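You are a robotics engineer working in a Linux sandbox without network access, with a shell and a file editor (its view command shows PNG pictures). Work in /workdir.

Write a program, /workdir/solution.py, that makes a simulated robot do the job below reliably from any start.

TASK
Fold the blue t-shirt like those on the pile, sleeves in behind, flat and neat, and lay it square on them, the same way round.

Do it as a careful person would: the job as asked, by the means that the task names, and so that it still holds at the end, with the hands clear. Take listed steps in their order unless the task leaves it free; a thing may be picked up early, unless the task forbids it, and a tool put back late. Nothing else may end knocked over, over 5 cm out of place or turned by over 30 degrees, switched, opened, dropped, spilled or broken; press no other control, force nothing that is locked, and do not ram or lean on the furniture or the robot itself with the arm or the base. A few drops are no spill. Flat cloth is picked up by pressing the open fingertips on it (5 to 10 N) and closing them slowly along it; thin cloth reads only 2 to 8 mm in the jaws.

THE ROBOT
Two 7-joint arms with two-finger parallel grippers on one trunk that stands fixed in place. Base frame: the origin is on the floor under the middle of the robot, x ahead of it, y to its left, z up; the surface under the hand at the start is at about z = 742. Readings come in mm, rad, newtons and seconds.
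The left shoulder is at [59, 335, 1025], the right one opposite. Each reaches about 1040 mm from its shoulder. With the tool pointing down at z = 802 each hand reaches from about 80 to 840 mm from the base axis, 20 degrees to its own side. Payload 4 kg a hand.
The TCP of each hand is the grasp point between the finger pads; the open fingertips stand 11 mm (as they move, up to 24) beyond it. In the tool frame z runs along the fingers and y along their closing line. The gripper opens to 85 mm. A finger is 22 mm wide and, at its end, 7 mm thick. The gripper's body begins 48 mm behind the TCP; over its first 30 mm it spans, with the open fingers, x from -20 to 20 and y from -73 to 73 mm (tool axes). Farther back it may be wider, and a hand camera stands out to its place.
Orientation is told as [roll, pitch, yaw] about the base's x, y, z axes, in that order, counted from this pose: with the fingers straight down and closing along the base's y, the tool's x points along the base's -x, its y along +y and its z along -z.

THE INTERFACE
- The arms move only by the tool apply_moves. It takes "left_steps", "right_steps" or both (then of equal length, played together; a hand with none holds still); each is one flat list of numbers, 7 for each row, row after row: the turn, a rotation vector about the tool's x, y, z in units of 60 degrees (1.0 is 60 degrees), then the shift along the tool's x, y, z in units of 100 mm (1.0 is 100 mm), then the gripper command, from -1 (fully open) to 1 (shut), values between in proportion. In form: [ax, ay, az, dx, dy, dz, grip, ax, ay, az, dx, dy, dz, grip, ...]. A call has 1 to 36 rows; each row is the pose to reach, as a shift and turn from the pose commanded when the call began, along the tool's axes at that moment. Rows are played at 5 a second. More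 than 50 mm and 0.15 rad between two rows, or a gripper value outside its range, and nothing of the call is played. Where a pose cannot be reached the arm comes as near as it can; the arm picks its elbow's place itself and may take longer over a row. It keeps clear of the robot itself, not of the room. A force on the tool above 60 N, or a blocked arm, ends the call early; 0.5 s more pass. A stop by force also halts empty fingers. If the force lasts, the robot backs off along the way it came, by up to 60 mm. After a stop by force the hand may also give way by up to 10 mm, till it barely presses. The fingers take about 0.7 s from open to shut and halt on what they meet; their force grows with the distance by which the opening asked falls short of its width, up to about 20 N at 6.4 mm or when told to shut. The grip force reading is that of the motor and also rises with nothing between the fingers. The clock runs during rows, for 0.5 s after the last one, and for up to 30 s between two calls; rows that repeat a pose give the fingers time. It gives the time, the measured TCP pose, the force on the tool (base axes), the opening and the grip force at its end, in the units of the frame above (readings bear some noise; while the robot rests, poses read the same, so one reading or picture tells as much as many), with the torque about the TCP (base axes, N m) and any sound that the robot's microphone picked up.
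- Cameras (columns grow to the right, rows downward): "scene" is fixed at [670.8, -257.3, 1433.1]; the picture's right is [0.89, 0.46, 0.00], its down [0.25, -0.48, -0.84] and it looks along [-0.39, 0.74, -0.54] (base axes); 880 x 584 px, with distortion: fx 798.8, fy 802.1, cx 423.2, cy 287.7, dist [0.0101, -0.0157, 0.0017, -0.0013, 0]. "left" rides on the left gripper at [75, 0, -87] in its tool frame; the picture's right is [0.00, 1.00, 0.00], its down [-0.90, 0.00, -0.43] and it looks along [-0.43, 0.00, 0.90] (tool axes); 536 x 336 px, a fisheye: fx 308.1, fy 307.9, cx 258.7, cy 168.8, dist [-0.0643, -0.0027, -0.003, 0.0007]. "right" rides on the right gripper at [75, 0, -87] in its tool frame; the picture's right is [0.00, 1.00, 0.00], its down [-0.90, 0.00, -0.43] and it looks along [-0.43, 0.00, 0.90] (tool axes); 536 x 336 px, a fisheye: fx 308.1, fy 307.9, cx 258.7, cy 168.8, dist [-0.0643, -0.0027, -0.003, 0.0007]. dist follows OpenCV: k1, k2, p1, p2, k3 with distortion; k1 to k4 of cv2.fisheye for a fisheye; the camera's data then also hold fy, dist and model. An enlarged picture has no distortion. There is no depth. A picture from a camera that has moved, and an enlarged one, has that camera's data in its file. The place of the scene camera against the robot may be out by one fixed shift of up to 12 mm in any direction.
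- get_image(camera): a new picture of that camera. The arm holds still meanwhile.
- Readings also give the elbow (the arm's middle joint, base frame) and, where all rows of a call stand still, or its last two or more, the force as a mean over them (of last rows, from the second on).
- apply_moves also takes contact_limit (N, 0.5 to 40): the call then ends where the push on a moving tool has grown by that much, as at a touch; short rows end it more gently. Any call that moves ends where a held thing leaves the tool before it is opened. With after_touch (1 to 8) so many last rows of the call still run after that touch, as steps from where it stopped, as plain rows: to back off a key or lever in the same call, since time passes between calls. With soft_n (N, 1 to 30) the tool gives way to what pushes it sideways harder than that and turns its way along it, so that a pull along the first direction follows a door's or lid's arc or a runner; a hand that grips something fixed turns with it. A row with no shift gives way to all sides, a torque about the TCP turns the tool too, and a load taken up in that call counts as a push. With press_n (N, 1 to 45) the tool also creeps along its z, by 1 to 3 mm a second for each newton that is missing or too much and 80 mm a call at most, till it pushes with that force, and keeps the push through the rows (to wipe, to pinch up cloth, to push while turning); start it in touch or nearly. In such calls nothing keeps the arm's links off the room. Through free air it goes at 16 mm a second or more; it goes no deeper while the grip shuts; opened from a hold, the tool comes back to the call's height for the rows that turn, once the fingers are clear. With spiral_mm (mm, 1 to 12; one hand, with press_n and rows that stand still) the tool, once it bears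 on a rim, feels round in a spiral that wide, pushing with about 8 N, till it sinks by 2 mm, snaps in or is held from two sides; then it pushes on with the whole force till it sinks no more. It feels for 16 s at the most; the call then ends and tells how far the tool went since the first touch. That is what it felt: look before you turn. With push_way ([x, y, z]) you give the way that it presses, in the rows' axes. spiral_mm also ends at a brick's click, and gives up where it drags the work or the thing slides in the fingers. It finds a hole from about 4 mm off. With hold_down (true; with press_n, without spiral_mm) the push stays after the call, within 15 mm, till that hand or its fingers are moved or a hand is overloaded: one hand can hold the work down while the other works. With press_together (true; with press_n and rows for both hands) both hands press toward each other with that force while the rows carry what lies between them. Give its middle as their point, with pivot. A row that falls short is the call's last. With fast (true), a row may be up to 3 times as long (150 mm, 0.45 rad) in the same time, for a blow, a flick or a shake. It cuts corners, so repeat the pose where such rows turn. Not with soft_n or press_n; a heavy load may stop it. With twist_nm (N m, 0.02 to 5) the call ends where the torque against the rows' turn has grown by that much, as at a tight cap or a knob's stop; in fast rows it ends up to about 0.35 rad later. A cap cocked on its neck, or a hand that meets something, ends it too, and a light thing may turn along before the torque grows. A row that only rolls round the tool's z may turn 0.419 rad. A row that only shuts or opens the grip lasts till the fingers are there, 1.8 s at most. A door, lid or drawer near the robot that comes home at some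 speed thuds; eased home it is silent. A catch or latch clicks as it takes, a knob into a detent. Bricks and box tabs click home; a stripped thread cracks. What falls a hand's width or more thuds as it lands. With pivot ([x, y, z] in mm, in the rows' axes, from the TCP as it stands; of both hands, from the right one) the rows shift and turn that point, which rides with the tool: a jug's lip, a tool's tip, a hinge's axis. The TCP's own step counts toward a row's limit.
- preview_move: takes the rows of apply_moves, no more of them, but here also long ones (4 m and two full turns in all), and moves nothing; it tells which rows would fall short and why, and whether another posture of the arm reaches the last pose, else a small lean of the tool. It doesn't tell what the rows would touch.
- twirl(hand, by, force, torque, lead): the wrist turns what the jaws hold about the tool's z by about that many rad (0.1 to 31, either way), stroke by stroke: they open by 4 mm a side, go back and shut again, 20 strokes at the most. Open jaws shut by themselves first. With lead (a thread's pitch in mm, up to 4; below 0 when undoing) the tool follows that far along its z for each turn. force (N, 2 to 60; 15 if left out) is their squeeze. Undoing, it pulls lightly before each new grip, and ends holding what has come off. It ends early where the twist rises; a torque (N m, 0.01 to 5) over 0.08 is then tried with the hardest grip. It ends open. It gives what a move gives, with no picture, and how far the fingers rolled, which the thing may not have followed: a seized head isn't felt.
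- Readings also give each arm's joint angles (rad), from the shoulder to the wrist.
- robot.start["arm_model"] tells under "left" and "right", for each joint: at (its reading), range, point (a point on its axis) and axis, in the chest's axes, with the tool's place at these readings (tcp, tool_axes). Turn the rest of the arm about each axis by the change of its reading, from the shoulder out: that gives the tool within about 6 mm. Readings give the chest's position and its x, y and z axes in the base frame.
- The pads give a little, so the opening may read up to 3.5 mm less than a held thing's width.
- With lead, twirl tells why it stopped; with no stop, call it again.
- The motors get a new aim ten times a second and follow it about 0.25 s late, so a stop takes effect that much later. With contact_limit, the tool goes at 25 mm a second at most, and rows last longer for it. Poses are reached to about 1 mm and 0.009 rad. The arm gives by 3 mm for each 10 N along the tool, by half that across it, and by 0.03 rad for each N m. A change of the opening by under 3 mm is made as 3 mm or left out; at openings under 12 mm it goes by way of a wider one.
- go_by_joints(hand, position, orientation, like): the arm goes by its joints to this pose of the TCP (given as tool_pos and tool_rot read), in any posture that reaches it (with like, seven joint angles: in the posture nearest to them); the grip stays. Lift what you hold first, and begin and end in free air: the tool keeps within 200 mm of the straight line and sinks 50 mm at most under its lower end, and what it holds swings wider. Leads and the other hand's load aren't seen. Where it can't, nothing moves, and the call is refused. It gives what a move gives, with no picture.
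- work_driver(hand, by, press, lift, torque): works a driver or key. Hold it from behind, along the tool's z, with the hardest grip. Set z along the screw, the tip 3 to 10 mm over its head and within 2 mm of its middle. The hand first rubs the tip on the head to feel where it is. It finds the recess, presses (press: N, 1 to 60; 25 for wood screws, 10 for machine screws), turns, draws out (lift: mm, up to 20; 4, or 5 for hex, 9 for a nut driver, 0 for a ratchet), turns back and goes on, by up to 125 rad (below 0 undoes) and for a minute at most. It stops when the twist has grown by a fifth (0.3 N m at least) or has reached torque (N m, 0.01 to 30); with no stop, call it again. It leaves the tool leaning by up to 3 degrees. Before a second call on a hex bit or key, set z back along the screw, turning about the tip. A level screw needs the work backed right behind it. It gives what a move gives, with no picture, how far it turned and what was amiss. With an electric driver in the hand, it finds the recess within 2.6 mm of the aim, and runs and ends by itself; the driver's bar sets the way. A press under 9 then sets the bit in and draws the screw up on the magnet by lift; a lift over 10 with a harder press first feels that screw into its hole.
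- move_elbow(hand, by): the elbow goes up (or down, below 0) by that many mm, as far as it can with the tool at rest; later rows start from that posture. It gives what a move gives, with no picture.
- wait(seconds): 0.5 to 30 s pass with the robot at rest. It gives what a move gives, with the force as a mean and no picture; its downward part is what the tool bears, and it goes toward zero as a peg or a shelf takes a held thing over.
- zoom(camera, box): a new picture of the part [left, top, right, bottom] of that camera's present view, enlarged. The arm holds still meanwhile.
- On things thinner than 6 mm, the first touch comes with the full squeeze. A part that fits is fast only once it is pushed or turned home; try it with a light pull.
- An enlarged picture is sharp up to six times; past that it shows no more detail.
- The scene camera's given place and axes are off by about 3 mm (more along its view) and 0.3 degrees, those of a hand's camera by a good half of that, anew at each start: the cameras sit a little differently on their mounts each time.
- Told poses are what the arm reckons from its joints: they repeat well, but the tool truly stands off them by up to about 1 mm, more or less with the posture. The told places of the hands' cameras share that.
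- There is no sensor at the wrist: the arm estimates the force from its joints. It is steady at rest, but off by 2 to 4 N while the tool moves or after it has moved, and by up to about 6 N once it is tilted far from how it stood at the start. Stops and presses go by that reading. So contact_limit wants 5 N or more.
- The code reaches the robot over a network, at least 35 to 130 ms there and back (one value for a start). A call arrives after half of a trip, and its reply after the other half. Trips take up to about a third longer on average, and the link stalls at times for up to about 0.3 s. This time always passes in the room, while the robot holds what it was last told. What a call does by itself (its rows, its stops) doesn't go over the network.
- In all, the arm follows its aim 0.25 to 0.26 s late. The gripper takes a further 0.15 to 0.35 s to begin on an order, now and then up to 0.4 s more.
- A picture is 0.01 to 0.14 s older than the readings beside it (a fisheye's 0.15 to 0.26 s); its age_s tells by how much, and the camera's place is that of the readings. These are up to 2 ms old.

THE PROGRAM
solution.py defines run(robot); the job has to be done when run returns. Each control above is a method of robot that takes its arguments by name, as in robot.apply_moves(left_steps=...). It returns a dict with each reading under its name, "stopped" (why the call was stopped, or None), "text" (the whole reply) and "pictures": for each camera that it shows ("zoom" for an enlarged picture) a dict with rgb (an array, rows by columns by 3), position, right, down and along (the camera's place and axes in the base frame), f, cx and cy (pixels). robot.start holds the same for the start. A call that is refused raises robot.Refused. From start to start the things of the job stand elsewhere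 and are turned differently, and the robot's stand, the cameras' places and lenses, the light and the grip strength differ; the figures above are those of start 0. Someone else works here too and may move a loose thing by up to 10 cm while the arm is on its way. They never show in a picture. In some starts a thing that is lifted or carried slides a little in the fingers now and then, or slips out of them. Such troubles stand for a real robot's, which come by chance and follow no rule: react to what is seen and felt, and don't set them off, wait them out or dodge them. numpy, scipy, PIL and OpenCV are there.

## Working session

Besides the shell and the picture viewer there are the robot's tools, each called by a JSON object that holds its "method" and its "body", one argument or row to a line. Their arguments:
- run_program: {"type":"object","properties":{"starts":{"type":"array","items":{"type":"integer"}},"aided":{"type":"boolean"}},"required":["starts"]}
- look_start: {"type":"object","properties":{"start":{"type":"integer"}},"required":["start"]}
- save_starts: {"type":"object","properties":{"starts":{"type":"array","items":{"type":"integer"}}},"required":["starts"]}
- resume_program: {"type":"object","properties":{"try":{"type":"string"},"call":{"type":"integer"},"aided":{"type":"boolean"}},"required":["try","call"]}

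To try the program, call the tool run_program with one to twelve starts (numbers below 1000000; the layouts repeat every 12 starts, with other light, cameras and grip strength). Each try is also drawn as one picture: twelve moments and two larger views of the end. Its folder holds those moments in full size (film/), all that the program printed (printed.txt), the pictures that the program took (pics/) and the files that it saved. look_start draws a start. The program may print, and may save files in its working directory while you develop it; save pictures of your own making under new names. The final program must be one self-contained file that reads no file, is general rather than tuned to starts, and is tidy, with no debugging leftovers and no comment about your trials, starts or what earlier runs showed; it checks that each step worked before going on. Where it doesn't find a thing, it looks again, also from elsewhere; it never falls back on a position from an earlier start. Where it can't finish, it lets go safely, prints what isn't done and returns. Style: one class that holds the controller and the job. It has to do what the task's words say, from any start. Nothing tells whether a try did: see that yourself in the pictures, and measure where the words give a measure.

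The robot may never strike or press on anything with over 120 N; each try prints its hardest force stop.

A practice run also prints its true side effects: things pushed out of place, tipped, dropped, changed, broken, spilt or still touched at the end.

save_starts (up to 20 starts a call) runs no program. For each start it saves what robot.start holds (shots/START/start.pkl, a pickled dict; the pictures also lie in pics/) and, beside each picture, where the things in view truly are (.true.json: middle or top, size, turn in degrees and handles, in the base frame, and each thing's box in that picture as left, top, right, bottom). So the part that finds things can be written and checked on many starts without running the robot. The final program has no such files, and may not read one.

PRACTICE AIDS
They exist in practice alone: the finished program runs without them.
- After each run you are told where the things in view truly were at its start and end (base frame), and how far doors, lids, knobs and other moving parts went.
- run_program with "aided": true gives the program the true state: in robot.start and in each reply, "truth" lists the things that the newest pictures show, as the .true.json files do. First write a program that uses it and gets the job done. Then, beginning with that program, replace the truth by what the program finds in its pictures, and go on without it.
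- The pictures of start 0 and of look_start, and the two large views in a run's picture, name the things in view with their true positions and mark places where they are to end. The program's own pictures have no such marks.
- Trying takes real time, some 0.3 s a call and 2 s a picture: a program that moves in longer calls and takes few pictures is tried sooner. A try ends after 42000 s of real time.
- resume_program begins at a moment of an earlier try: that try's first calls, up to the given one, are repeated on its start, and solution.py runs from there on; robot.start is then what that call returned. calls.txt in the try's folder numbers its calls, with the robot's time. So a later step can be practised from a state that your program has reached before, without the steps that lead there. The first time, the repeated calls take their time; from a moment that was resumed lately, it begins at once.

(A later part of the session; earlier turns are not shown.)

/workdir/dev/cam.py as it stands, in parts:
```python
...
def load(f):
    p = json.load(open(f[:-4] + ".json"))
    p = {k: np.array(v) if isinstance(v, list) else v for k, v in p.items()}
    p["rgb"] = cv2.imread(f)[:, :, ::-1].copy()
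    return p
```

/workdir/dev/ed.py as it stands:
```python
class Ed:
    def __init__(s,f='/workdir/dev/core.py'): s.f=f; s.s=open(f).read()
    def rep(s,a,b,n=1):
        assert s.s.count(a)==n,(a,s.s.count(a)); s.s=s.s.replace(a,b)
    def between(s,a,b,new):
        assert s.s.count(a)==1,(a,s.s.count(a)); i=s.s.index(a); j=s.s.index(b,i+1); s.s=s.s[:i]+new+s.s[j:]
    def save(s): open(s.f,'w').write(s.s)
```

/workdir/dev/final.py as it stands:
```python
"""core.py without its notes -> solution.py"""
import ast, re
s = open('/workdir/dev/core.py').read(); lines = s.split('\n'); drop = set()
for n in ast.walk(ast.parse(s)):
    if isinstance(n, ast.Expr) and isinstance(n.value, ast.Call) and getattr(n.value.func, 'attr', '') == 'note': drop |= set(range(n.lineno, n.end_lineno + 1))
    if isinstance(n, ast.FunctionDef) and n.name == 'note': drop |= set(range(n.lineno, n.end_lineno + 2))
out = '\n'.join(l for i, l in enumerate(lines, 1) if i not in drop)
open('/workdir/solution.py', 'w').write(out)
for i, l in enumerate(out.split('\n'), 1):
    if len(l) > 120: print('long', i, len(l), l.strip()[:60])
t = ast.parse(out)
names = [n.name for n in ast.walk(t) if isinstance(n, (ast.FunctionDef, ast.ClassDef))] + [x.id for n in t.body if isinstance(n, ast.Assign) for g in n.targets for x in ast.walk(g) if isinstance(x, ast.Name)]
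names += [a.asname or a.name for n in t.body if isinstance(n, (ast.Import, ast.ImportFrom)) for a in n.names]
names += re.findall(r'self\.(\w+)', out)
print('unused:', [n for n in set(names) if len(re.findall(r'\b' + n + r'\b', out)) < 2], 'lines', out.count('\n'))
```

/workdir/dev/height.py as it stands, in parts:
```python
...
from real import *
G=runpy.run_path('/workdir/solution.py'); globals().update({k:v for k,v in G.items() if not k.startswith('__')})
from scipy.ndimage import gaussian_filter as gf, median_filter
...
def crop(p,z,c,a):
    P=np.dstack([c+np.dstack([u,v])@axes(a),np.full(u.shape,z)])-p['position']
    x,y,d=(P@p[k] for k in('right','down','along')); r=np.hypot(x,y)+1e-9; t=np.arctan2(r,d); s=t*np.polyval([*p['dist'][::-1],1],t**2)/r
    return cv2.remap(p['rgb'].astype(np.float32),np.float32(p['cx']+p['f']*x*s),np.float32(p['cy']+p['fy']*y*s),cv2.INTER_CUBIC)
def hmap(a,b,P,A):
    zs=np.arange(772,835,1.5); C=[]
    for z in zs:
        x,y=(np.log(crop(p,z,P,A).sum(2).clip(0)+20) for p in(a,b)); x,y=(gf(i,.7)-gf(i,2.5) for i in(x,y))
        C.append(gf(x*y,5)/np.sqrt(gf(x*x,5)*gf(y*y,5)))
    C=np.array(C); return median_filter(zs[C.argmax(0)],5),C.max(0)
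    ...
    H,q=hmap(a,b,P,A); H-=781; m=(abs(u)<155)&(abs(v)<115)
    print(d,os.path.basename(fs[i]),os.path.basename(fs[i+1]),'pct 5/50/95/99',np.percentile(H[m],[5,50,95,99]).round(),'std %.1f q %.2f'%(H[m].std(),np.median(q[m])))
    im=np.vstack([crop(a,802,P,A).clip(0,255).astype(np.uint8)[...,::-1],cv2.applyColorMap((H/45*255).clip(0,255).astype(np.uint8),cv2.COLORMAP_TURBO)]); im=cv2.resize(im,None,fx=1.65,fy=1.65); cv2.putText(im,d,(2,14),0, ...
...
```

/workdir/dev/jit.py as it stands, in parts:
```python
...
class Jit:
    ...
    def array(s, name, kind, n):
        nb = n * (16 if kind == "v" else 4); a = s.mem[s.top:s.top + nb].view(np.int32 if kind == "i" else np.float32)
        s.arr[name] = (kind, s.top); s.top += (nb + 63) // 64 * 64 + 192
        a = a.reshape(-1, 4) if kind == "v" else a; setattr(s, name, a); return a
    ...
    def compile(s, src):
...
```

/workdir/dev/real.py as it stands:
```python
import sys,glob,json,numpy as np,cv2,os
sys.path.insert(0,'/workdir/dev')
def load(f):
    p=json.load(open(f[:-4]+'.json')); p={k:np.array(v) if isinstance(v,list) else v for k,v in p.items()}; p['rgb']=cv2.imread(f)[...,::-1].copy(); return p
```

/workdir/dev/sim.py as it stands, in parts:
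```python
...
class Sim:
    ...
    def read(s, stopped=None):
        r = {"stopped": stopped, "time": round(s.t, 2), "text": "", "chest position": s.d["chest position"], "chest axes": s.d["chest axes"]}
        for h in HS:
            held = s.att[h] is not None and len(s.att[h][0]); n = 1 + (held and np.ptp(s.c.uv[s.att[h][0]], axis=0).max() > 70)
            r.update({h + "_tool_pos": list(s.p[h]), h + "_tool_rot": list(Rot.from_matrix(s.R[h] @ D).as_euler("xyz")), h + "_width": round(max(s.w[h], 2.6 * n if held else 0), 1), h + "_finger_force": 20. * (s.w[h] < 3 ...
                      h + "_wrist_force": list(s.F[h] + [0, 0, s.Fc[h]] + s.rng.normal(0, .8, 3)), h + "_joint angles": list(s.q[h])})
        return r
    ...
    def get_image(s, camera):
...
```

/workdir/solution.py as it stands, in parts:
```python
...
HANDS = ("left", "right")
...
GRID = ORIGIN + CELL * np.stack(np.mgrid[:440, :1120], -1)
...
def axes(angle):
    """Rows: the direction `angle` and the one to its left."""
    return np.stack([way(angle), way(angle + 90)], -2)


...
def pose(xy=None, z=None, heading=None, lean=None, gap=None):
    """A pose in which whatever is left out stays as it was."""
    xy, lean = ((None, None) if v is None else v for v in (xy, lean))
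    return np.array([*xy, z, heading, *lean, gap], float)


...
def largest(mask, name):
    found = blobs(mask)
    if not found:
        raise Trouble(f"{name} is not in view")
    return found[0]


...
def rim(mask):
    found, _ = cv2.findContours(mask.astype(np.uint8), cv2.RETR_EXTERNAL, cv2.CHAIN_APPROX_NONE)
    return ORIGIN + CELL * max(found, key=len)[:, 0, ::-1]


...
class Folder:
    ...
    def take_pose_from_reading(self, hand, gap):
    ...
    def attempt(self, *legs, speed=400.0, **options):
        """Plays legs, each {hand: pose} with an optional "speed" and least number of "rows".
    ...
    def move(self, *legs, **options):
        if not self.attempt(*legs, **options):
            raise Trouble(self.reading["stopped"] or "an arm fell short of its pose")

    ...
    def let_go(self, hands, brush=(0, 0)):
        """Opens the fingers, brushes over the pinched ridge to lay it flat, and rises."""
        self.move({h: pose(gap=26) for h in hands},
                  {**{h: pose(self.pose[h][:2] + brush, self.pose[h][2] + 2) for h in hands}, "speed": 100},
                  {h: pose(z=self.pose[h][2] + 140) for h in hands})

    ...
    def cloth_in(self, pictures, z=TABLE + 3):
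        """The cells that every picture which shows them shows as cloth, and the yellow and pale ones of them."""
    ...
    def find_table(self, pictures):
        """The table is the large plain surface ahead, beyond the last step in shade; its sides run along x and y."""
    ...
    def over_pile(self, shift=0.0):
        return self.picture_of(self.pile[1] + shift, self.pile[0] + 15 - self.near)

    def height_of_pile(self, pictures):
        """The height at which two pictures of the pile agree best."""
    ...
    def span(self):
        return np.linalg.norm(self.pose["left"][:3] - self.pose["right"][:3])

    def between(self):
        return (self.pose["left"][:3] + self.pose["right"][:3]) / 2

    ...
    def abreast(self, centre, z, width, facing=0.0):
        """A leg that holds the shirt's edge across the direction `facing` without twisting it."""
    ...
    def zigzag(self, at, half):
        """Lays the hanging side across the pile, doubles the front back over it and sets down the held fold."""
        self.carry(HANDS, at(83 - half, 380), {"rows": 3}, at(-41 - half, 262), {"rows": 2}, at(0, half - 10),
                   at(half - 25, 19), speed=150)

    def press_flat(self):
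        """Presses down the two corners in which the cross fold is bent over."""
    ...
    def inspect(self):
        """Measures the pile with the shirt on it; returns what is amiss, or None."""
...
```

View /workdir/v/s.png

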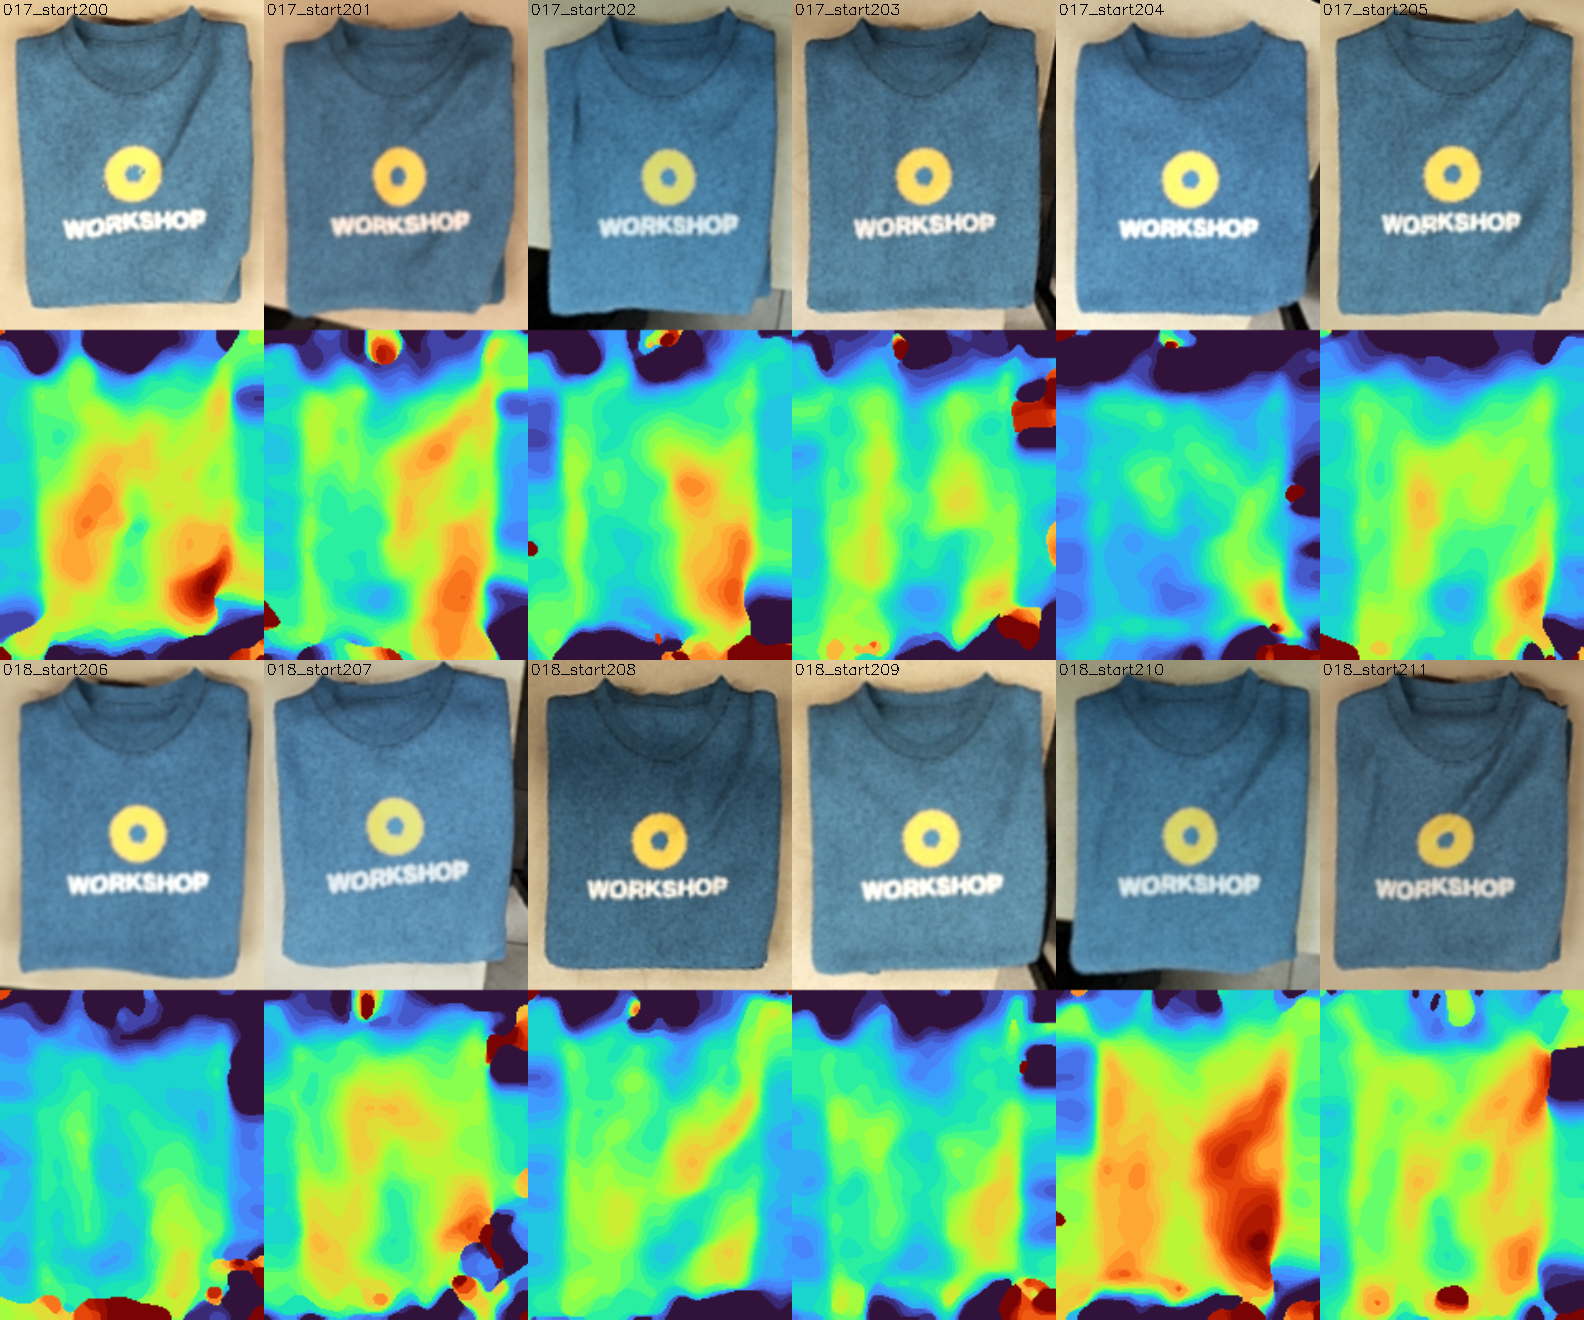

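```bash
cd /workdir; tail -42 runs/018_start210/calls.txt | cut -c1-100; grep -h "MEASURE" runs/014_start121/log.txt runs/015_*/log.txt runs/016_*/log.txt | cut -c1-260
```

```text
113 231.4 s wait
114 231.5 s get_image
115 233.5 s apply_moves
116 235.8 s apply_moves
117 238.0 s apply_moves
118 239.2 s apply_moves
119 241.5 s apply_moves
120 242.6 s wait
121 242.6 s get_image
122 244.8 s apply_moves
123 245.9 s wait
124 245.9 s get_image
125 248.2 s apply_moves
126 249.3 s wait
127 249.3 s get_image
128 251.2 s apply_moves
129 252.3 s wait
130 252.3 s get_image
131 257.1 s apply_moves
132 258.9 s apply_moves
133 261.1 s apply_moves
134 261.9 s apply_moves
135 265.0 s apply_moves
136 266.5 s apply_moves
137 272.4 s apply_moves
138 279.6 s apply_moves
139 282.2 s apply_moves
140 286.8 s apply_moves
141 287.6 s apply_moves
142 291.0 s apply_moves
143 292.1 s wait
144 292.1 s get_image
145 293.1 s apply_moves
146 294.1 s wait
147 294.2 s get_image
148 297.9 s apply_moves
149 300.1 s apply_moves
150 302.2 s apply_moves
151 303.6 s apply_moves
152 305.6 s apply_moves
153 306.6 s wait
154 306.7 s get_image
[1715 t=320.3] MEASURE [(-70, 390, 3), (-165, 290, 2), (0, 139)] corners=[[157,-144,23],[140,128,31],[-181,128,15],[-163,-153,21]] own_corners=[[125,41,1],[113,-44,1],[39,22,1],[22,-51,9]] neck=[[166,11,2]] centre=[[-19,-6,12]] top 43.0
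[2102 t=331.8] MEASURE [(-100, 390, 3), (-195, 295, 2), (0, 139)] corners=[[145,-167,0],[140,132,22],[-181,127,14],[-166,-168,13]] own_corners=[[123,43,2],[115,-89,2],[38,-7,1],[21,-62,5]] neck=[[164,5,2]] centre=[[-21,-17,10]] top 41.0
[2560 t=342.7] MEASURE [(-70, 390, 3), (-140, 320, 2), (0, 139)] corners=[[152,-155,12],[141,134,28],[-181,127,15],[-164,-156,28]] own_corners=[[119,43,2],[114,-54,2],[43,24,1],[23,-34,6]] neck=[[165,7,2]] centre=[[-20,-7,11]] top 41.0
[2996 t=354.2] MEASURE [(-70, 390, 3), (-210, 250, 2), (0, 139)] corners=[[155,-146,27],[143,131,29],[-181,126,13],[-160,-145,24]] own_corners=[[114,33,2],[107,-45,2],[40,28,1],[16,-57,9]] neck=[[163,5,2]] centre=[[-22,-8,13]] top 42.0
[3489 t=365.5] MEASURE [(-100, 390, 3), (-175, 315, 2), (-40, 215), (60, 105)] corners=[[149,-160,9],[141,130,24],[-181,128,15],[-171,-164,5]] own_corners=[[96,30,2],[51,-65,16],[28,-1,1],[20,-27,6]] neck=[[164,7,2]] centre=[[-32,-15,13]] top 43.0
[3900 t=377.1] MEASURE [(-125, 400, 3), (-205, 320, 2), (0, 139)] corners=[[145,-174,-1],[142,130,29],[-180,127,14],[-179,-180,-4]] own_corners=[[97,26,2],[51,-114,6],[31,-46,1],[22,-57,6]] neck=[[162,6,2]] centre=[[-33,-31,8]] top 40.0
[4262 t=388.3] MEASURE [(-85, 390, 3), (-180, 295, 2), (0, 139)] corners=[[151,-153,19],[142,127,29],[-179,128,13],[-192,-134,32]] own_corners=[[93,16,2],[39,-53,6],[26,20,1],[20,-59,24]] neck=[[162,0,2]] centre=[[-35,-19,14]] top 53.0
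[4397 t=399.9] MEASURE final corners=[[151,-154,18],[145,134,18],[-178,133,19],[-192,-134,31]] own_corners=[[93,15,2],[39,-53,6],[26,19,1],[19,-60,24]] neck=[[161,0,2]] centre=[[-35,-19,13]] top 51.0
[4612 t=427.2] MEASURE patted corners=[[151,-155,17],[145,134,18],[-179,131,18],[-194,-137,25]] own_corners=[[92,15,2],[39,-53,6],[26,19,1],[19,-60,23]] neck=[[161,0,2]] centre=[[-35,-19,12]] top 41.0
[8248 t=354.1] MEASURE final corners=[[161,-135,4],[140,145,1],[-178,134,13],[-186,-89,22]] own_corners=[[101,68,6],[110,-10,2],[40,72,1],[32,-65,14]] neck=[[165,9,2]] centre=[[-19,1,13]] top 41.0
[10761 t=439.6] MEASURE final corners=[[167,-137,10],[151,146,6],[-173,128,12],[-170,-101,23]] own_corners=[[146,45,2],[139,-23,2],[54,69,1],[44,-67,12]] neck=[[174,6,2]] centre=[[-6,-1,11]] top 41.0
[5103 t=260.0] MEASURE final corners=[[163,-141,15],[153,138,24],[-164,142,22],[-144,-146,18]] own_corners=[[135,23,2],[137,-47,2],[47,45,1],[42,-18,22]] neck=[[178,3,6]] centre=[[-5,-2,12]] top 40.0
[9863 t=404.9] MEASURE final corners=[[148,-133,3],[153,140,15],[-173,131,13],[-145,-128,21]] own_corners=[[138,60,2],[107,-13,2],[54,27,1],[33,-55,20]] neck=[[169,-4,2]] centre=[[-12,-3,13]] top 48.0
[7835 t=326.1] MEASURE final corners=[[169,-141,12],[153,143,14],[-179,132,12],[-149,-160,13]] own_corners=[[86,54,10],[120,-43,2],[55,42,2],[47,-57,9]] neck=[[173,7,2]] centre=[[-11,-6,11]] top 39.0
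[7372 t=330.6] MEASURE final corners=[[166,-145,15],[146,138,1],[-167,144,9],[-166,-111,14]] own_corners=[[122,35,2],[140,-21,2],[74,53,1],[50,-48,13]] neck=[[180,-10,2]] centre=[[-6,-1,11]] top 37.0
[7563 t=352.6] MEASURE final corners=[[147,154,1],[-166,151,9],[-159,-103,14],[175,-130,14]] own_corners=[[126,50,2],[144,-6,2],[76,67,1],[55,-35,13]] neck=[[185,8,2]] centre=[[-2,11,11]] top 37.0
[5235 t=252.3] MEASURE final corners=[[156,-152,18],[150,147,13],[-173,142,12],[-180,-123,8]] own_corners=[[127,32,2],[119,-36,1],[60,43,1],[43,-61,10]] neck=[[171,3,2]] centre=[[-13,-3,10]] top 31.0
[5468 t=275.2] MEASURE final corners=[[157,134,13],[-167,127,12],[-173,-137,8],[164,-164,17]] own_corners=[[134,19,2],[127,-48,1],[68,29,1],[51,-74,10]] neck=[[178,-9,2]] centre=[[-6,-16,10]] top 32.0
[7164 t=340.2] MEASURE final corners=[[153,-147,22],[150,125,15],[-174,142,12],[-151,-142,17]] own_corners=[[123,22,2],[112,-31,2],[32,48,1],[28,-33,15]] neck=[[171,-4,2]] centre=[[-16,-1,11]] top 40.0
[7368 t=374.5] MEASURE final corners=[[167,-159,21],[162,112,14],[-162,129,12],[-137,-155,16]] own_corners=[[137,9,2],[125,-43,2],[45,36,1],[41,-46,15]] neck=[[185,-18,2]] centre=[[-2,-13,11]] top 40.0
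[6058 t=262.2] MEASURE final corners=[[164,-146,10],[147,142,8],[-175,137,24],[-171,-133,9]] own_corners=[[129,38,2],[122,-46,3],[60,50,1],[31,-60,10]] neck=[[172,1,2]] centre=[[-14,-3,10]] top 36.0
[6241 t=280.3] MEASURE final corners=[[170,-134,8],[152,154,8],[-170,146,24],[-164,-124,9]] own_corners=[[134,50,2],[128,-34,3],[65,61,1],[38,-50,10]] neck=[[177,13,2]] centre=[[-8,7,10]] top 36.0
[7205 t=341.0] MEASURE final corners=[[159,-144,12],[148,147,7],[-182,136,12],[-162,-144,16]] own_corners=[[104,17,2],[114,-49,2],[37,55,1],[35,-44,10]] neck=[[170,-1,2]] centre=[[-19,-2,10]] top 37.0
[7354 t=361.5] MEASURE final corners=[[168,-156,11],[160,135,7],[-169,129,12],[-154,-151,16]] own_corners=[[115,6,2],[124,-59,2],[48,45,1],[44,-54,10]] neck=[[181,-14,2]] centre=[[-7,-11,10]] top 37.0
```

```bash
cd /workdir; cp solution.py dev/final_v7.py
cat > dev/lab2.py <<'E'


_log = open("log.txt", "w", buffering=1)
def _setup(robot):
    F = Folder(robot); F.pile, F.pile_angle, F.size, F.top = np.array([486., -342.]), 7.8, np.array([353., 273.]), 778.5
    F.near, F.far, F.right, F.left = 325., 1062., -710., 795.; F.home = F.pile, F.pile_angle
    for h in HANDS: F.take_pose_from_reading(h, 0)
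    return F
def _m(F, tag, cam="right"):
    for T in F.robot.get_image(camera=cam).get("truth", ()):
        if "own_corners" in T:
            loc = lambda P: np.round(np.c_[(np.atleast_2d(P)[:, :2] - F.pile) @ axes(F.pile_angle).T, np.atleast_2d(P)[:, 2] - 781]).astype(int).tolist()
            print(f"{F.reading['time']:.0f}", tag, *(f"{k}={loc(T[k])}".replace(" ", "") for k in ("corners", "neck", "centre") if k in T), "top", T.get("top_z", 0) - 781, file=_log)
def _stereo(F, tag):
    for i, s in enumerate((-70, 70)):
        p = F.over_pile(s); np.save(f"st_{tag}_{i}.npy", p, allow_pickle=True)
    _m(F, tag)
def _pats(F, spots, z, gap=36, heading=None, log=False):
    legs = []
    for s in spots:
        xy = F.pile + np.array(s) @ axes(F.pile_angle)
        if not legs: legs += [{"right": pose(xy, F.top + 85, heading, None if heading is None else (0, 0), gap)}]
        legs += [{"right": pose(xy, F.top + 55, gap=gap)}, {"right": pose(z=F.top + z), "speed": 120}, {"rows": 2}]
        if log: F.attempt(*legs); print("  force", F.reading["right_wrist_force"], F.reading["right_tool_pos"], F.reading["stopped"], file=_log); legs = [{}]
        legs += [{"right": pose(z=F.top + 55), "speed": 200}]
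    F.attempt(*legs, {"right": pose(z=F.top + 170)})
def _at(F):
    frame = axes(F.pile_angle); along = (F.between()[:2] - F.pile) @ frame[0]; width = F.span(); facing = F.pile_angle - 90
    print("along", along, "width", width, {h: F.pose[h].round() for h in HANDS}, file=_log)
    return lambda aside, height, dw=0, da=0, du=0: F.abreast(F.pile + (along + du, aside) @ frame, F.top + height, width + dw, facing + da)
def run(robot):
    F = _setup(robot); at = _at(F); half = 140.5
    #BODY
E
cat > lab <<'E'
#!/bin/bash
# lab < body : builds a lab solution.py
cd /workdir; python3 - "$(cat)" <<'P'
import sys
s=open('dev/final_v7.py').read()+open('dev/lab2.py').read().replace('    #BODY','\n'.join('    '+l for l in sys.argv[1].split('\n')))
open('solution.py','w').write(s); compile(s,'s','exec')
P
E
chmod +x lab; ./lab <<'E'
F.zigzag(at, half); F.let_go(HANDS, 25 * axes(F.pile_angle)[1]); _m(F, "let go")
F.press_flat(); _stereo(F, "std")
_pats(F, [(-152, -105)], 7, heading=F.pile_angle + 90, log=True); _m(F, "deep corner")
_pats(F, [(-105, -108), (-55, -110), (0, -110), (60, -110), (115, -110)], 7, log=True); _stereo(F, "along")
_pats(F, [(-150, -112), (-90, -115), (-30, -118)], 1, gap=30, heading=F.pile_angle + 90, log=True); _stereo(F, "hard")
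E
```

```text
(no output)
```

{"method": "resume_program", "body": {
  "try": "018_start210",
  "call": 137,
  "aided": true
}}

```text
start 210: the program ran to its end; ended at 333 s after 39 calls; force stops 0; side effects: ws pile was pushed out of place; picture: runs/019_start210/film.png
truly, at the start (base frame, mm): blue t-shirt middle [585.0, 144.0, 783.0], its own corners (two of the hem, then the upper outer ends) [[444.0, 169.0, 744.0], [583.0, 163.0, 743.0], [510.0, 56.0, 745.0], [506.0, 213.0, 743.0]], the middle of its top edge [726.0, 154.0, 751.0], 13% lying open; folded blue t-shirt middle [556.0, -334.0, 771.0], turned -88.0 degrees; folded blue t-shirt middle [561.0, -340.0, 751.0], turned -90.0 degrees
truly, at the end (base frame, mm): blue t-shirt middle [478.0, -348.0, 792.0], its own corners (two of the hem, then the upper outer ends) [[619.0, -295.0, 783.0], [618.0, -356.0, 783.0], [532.0, -280.0, 782.0], [528.0, -399.0, 791.0]], the middle of its top edge [660.0, -314.0, 783.0], 29% lying open
```

```bash
cd /workdir; cp dev/final_v7.py solution.py; cat runs/019_start210/log.txt; cat > dev/h2.py <<'E'
import sys,glob,os; args=sys.argv[1:]; sys.argv=sys.argv[:1]
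src=open('/workdir/dev/height.py').read().split('cols=[]')[0].replace('/workdir/solution.py','/workdir/dev/final_v7.py'); exec(src)
cols=[]; P,A=np.array([486.,-342.]),7.8
for d in args:
    for f in sorted(glob.glob(f'/workdir/runs/{d}/st_*_0.npy'),key=os.path.getmtime):
        a,b=(np.load(g,allow_pickle=True).item() for g in (f,f.replace('_0.npy','_1.npy')))
        a,b=({k:np.array(v) if isinstance(v,list) else v for k,v in p.items()} for p in (a,b))
        H,q=hmap(a,b,P,A); H-=781+6; m=(abs(u)<155)&(abs(v)<115); tag=d[:3]+os.path.basename(f)[2:-6]
        print(tag,'pct 5/50/95/99',np.percentile(H[m],[5,50,95,99]).round(),'std %.1f'%H[m].std())
        im=np.vstack([crop(a,802,P,A).clip(0,255).astype(np.uint8)[...,::-1],cv2.applyColorMap((H/45*255).clip(0,255).astype(np.uint8),cv2.COLORMAP_TURBO)]); im=cv2.resize(im,None,fx=1.65,fy=1.65); cv2.putText(im,tag,(2,14),0,.5,(0,0,0)); cols.append(im)
n=min(6,len(cols)); cols+=[cols[0]*0]*(-len(cols)%n); cv2.imwrite('/workdir/v/s.png',np.vstack([np.hstack(cols[i:i+n]) for i in range(0,len(cols),n)]))
E
python3 dev/h2.py 019_start210
```

```text
along -35.72947322994942 width 254.09425790867087 {'left': array([ 558., -195., 1263., -173.,   27.,  -29.,    0.]), 'right': array([ 306., -226., 1261.,    3.,    9.,    4.,    0.])}
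282 let go corners=[[169,-141,19],[150,142,10],[-172,130,16],[-158,-131,21]] neck=[[176,5,2]] centre=[[-9,-4,12]] top 44.0
294 std corners=[[169,-141,19],[150,142,10],[-173,131,15],[-158,-136,13]] neck=[[176,5,2]] centre=[[-9,-4,11]] top 36.0
  force [-0.6, 0.8, 9.9] [348.2, -468.2, 812.1] None
301 deep corner corners=[[169,-141,19],[150,141,10],[-173,131,15],[-157,-137,13]] neck=[[176,5,2]] centre=[[-9,-5,11]] top 35.0
  force [0.0, 1.7, 8.4] [395.3, -465.0, 812.6] None
  force [1.0, 1.2, 0.9] [443.6, -460.4, 850.4] stopped in row 5 (right hand): the held thing left the tool; the commanded pose is now the measured one
  force [-1.2, 0.8, 9.1] [501.9, -449.6, 812.6] None
  force [-0.2, 2.6, 7.4] [561.0, -442.2, 812.9] None
  force [-2.1, -1.3, 5.7] [615.4, -434.9, 812.4] None
318 along corners=[[169,-142,12],[150,141,10],[-173,131,15],[-156,-138,14]] neck=[[176,4,2]] centre=[[-9,-5,11]] top 34.0
  force [2.0, -0.3, 18.8] [356.7, -472.6, 810.0] None
  force [-1.8, -0.4, 0.1] [409.8, -468.5, 855.7] stopped in row 5 (right hand): the held thing left the tool; the commanded pose is now the measured one
  force [-2.2, -0.4, 19.2] [473.5, -462.7, 811.8] None
333 hard corners=[[169,-143,12],[150,141,10],[-173,130,15],[-155,-139,13]] neck=[[176,4,2]] centre=[[-9,-5,11]] top 34.0
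019_std pct 5/50/95/99 [ 9. 20. 27. 32.] std 5.4
019_along pct 5/50/95/99 [10. 20. 28. 32.] std 5.1
019_hard pct 5/50/95/99 [10. 20. 28. 32.] std 5.1
```

View /workdir/v/s.png

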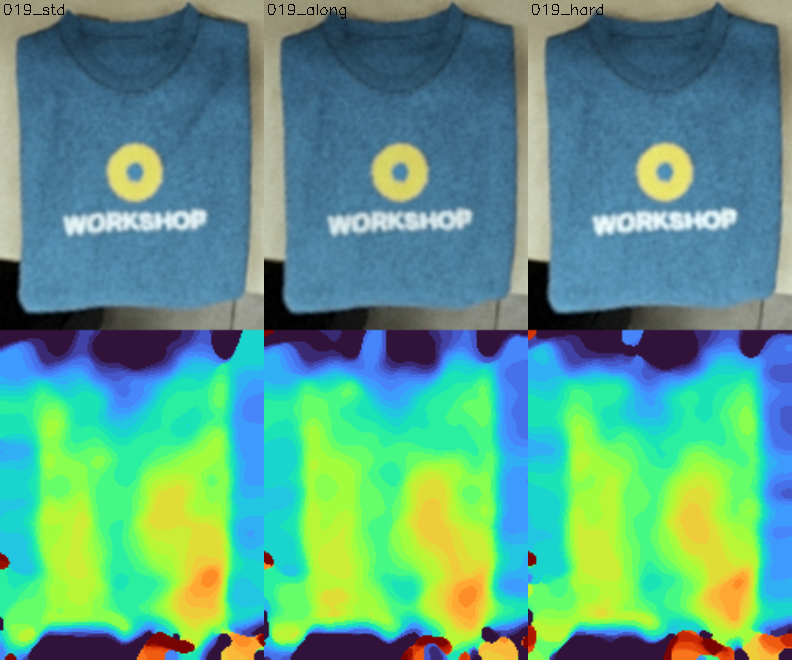

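```bash
cd /workdir; python3 - <<'E'
import sys; sys.path.insert(0,'/workdir/dev')
from ed import Ed
e=Ed()
e.between('    def press_flat(self):','    def inspect(self):','''    def pat(self, hand, place, height):
        """Brings the open fingertips down to a height over the pile, at a place in its axes, and up again."""
        spot = self.pile + place * np.array([1, self.side]) @ axes(self.pile_angle)
        legs = ({hand: pose(spot, self.top + 70, gap=36)}, {hand: pose(z=self.top + height), "speed": 120},
                {"rows": 2}, {hand: pose(z=self.top + 70), "speed": 200})
        if not self.attempt(*legs):
            self.attempt(*legs)

    def press_flat(self):
        """Pats down the corners in which the cross fold is bent over, and then the long fold that was not held."""
        hand, (length, width) = HANDS[self.side > 0], self.size / 2
        for aside in (width - 34, 34 - width):
            self.pat(hand, (24 - length, aside), 15)
        self.move({hand: pose(z=self.top + 90, heading=self.pile_angle + 90 * self.side, lean=(0, 0))})
        for along in np.linspace(30 - length, length - 60, 4):
            self.pat(hand, (along, 28 - width), 9)
        self.move({hand: pose(z=self.top + 170)})

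''')
e.save()
E
python3 dev/final.py; cp solution.py dev/final_v8.py; sed -i 's#dev/final_v7.py#dev/final_v8.py#' lab; ./lab <<'E'
F.zigzag(at, half); F.let_go(HANDS, 25 * axes(F.pile_angle)[1]); _m(F, "let go")
att = F.attempt
def logged(*a, **k):
    ok = att(*a, **k); print("  ", F.reading["time"], ok, F.reading["stopped"], F.reading["right_joint angles"], file=_log); return ok
F.attempt = logged
F.press_flat(); _stereo(F, "new"); print(F.inspect(), file=_log)
E
export OMP_NUM_THREADS=1; (echo 2 8 0 5 7 10 | tr ' ' '\n' | xargs -P2 -I{} python3 dev/sim.py {} limit=420 prog=/workdir/dev/final_v8.py); cat sim/{2,8,0,5,7,10}/out.txt | grep -v "grasp\|RESULT"
```

```text
unused: ['__init__'] lines 1153
RESULT 2 OK t=197 awake=75 over(near,far,right,left)=[-5, -8, -20, 12] neck=[154, -17] up=0.97 top=72 pile=0/0 maxF=23 KB=7000 wall=21 warn: []  
RESULT 8 bad t=200 awake=78 over(near,far,right,left)=[-1, -18, -28, 13] neck=[147, -13] up=0.99 top=74 pile=0/0 maxF=25 KB=7000 wall=23 warn: []  
RESULT 0 bad t=280 awake=97 over(near,far,right,left)=[9, -6, 31, 9] neck=[149, -1] up=1.00 top=76 pile=14/6 maxF=19 KB=7000 wall=29 warn: []  
RESULT 5 bad t=286 awake=101 over(near,far,right,left)=[7, 5, 30, 10] neck=[157, 1] up=1.00 top=69 pile=17/5 maxF=21 KB=7000 wall=30 warn: []  
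RESULT 10 OK t=308 awake=124 over(near,far,right,left)=[4, -6, -5, 15] neck=[149, 11] up=1.00 top=72 pile=11/6 maxF=23 KB=7000 wall=39 warn: []  
RESULT 7 bad t=420 awake=215 over(near,far,right,left)=[-470, 394, -264, 739] neck=[483, 675] up=0.90 top=647 pile=0/0 maxF=20 KB=7000 wall=58 warn: []  
```

{"method": "resume_program", "body": {
  "try": "018_start210",
  "call": 137,
  "aided": true
}}

```text
start 210: the program ran to its end; ended at 310 s after 24 calls; force stops 0; side effects: ws pile was pushed out of place; picture: runs/020_start210/film.png
truly, at the start (base frame, mm): blue t-shirt middle [585.0, 144.0, 783.0], its own corners (two of the hem, then the upper outer ends) [[444.0, 169.0, 744.0], [583.0, 163.0, 743.0], [510.0, 56.0, 745.0], [506.0, 213.0, 743.0]], the middle of its top edge [726.0, 154.0, 751.0], 13% lying open; folded blue t-shirt middle [556.0, -334.0, 771.0], turned -88.0 degrees; folded blue t-shirt middle [561.0, -340.0, 751.0], turned -90.0 degrees
truly, at the end (base frame, mm): blue t-shirt middle [478.0, -348.0, 792.0], its own corners (two of the hem, then the upper outer ends) [[619.0, -295.0, 783.0], [619.0, -356.0, 783.0], [532.0, -279.0, 782.0], [528.0, -399.0, 791.0]], the middle of its top edge [660.0, -314.0, 783.0], 29% lying open
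```

```bash
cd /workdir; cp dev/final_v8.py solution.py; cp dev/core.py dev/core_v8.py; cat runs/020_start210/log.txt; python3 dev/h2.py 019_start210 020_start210
```

```text
along -35.72947322994942 width 254.09425790867087 {'left': array([ 558., -195., 1263., -173.,   27.,  -29.,    0.]), 'right': array([ 306., -226., 1261.,    3.,    9.,    4.,    0.])}
282 let go corners=[[169,-141,19],[150,142,10],[-172,130,16],[-158,-131,21]] neck=[[176,5,2]] centre=[[-9,-4,12]] top 44.0
   284.8 True None [0.286, 0.223, 0.037, 2.286, -0.003, 0.665, -0.19]
   287.5 True None [-0.281, 0.302, 0.173, 2.159, -0.038, 0.707, 0.534]
   289.6 True None [-0.616, 0.257, -0.215, 2.14, 0.091, 0.75, 2.053]
   291.8 True None [-0.6, 0.314, -0.192, 2.15, 0.106, 0.681, 2.039]
   294.0 True None [-0.463, 0.452, -0.187, 1.913, 0.124, 0.784, 1.911]
   296.2 True None [-0.354, 0.597, -0.168, 1.639, 0.129, 0.913, 1.84]
   298.5 True None [-0.281, 0.764, -0.173, 1.311, 0.145, 1.079, 1.791]
   299.4 True None [-0.284, 0.675, -0.192, 1.141, 0.127, 1.337, 1.808]
   302.9 True None [-0.145, 0.26, 0.112, 0.838, -0.073, 1.848, 0.216]
   305.0 True None [0.168, 0.251, 0.023, 0.853, 0.031, 1.84, -0.141]
306 new corners=[[169,-142,11],[150,141,10],[-173,131,15],[-157,-136,13]] neck=[[176,4,2]] centre=[[-9,-5,11]] top 33.0
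   307.2 True None [-0.15, 0.262, 0.108, 0.836, -0.075, 1.85, 0.22]
   309.3 True None [0.166, 0.253, 0.021, 0.848, 0.031, 1.845, -0.141]
the shirt sticks out from the pile
019_std pct 5/50/95/99 [ 9. 20. 27. 32.] std 5.4
019_along pct 5/50/95/99 [10. 20. 28. 32.] std 5.1
019_hard pct 5/50/95/99 [10. 20. 28. 32.] std 5.1
020_new pct 5/50/95/99 [12. 22. 30. 33.] std 5.1
```

View /workdir/v/s.png

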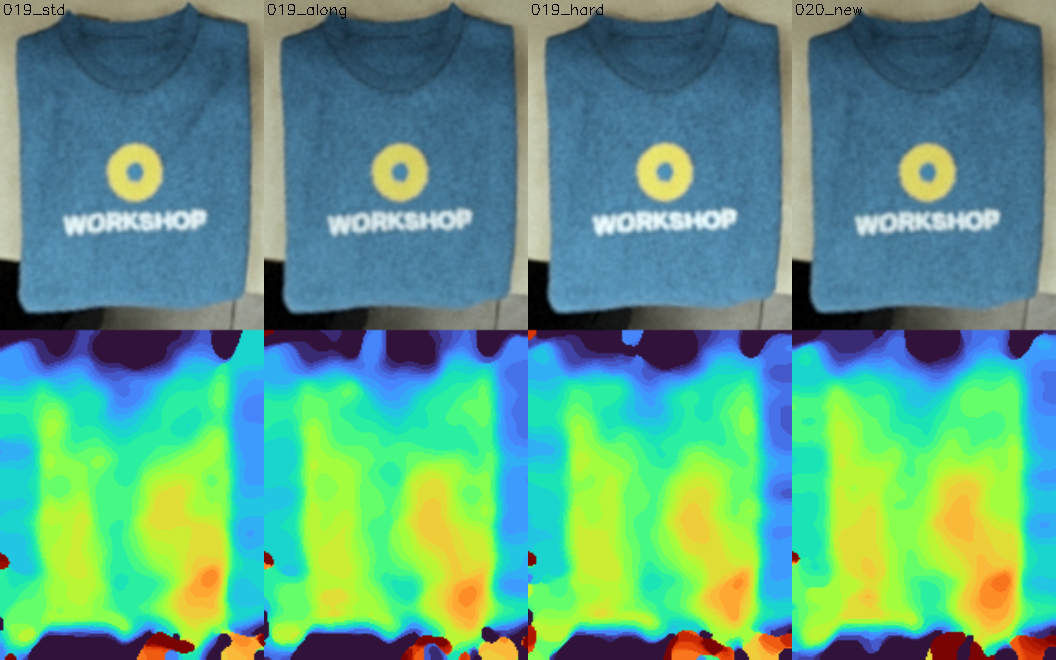

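```bash
cd /workdir; cat > /tmp/ins.py <<'E'
import sys,glob,runpy,types; sys.path.insert(0,'/workdir/dev')
from real import *
G=runpy.run_path('/workdir/solution.py'); globals().update({k:v for k,v in G.items() if not k.startswith('__')})
ps=[load(f) for f in sorted(glob.glob('/workdir/runs/020_start210/pics/*.png'))[-2:]]
F=Folder(types.SimpleNamespace(start={'chest position':[0,0,1025]})); F.pile, F.pile_angle, F.size, F.top = np.array([486., -342.]), 7.8, np.array([353., 273.]), 778.5
for masked in (0,1):
    if masked: F.find_table([load(f) for f in [f for f in sorted(glob.glob('/workdir/runs/018_start210/pics/*.png')) if '000_' not in f][:4]])
    it=iter(ps); F.over_pile=lambda s:next(it); top=F.height_of_pile(ps); b=largest(F.cloth_in(ps,top-6)[0],''); o=(rim(b)-F.pile)@axes(F.pile_angle).T
    print('table mask',masked,'largest blue blob at',GRID[b].mean(0).round(),'over',(np.abs(o).max(0)-F.size/2).round(),'->',F.inspect())
E
python3 /tmp/ins.py
```

```text
table mask 0 largest blue blob at [ 649. -953.] over [172. 792.] -> the shirt sticks out from the pile
table mask 1 largest blue blob at [ 491. -345.] over [18.  6.] -> None
```

```bash
cd /workdir; cmp solution.py dev/final_v8.py && grep -n "open(\|np.save\|imwrite\|truth\|note" solution.py; tail -5 solution.py
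```

```text
            print("Not done: the pile is not back in its place.")


def run(robot):
    Folder(robot).run()
```

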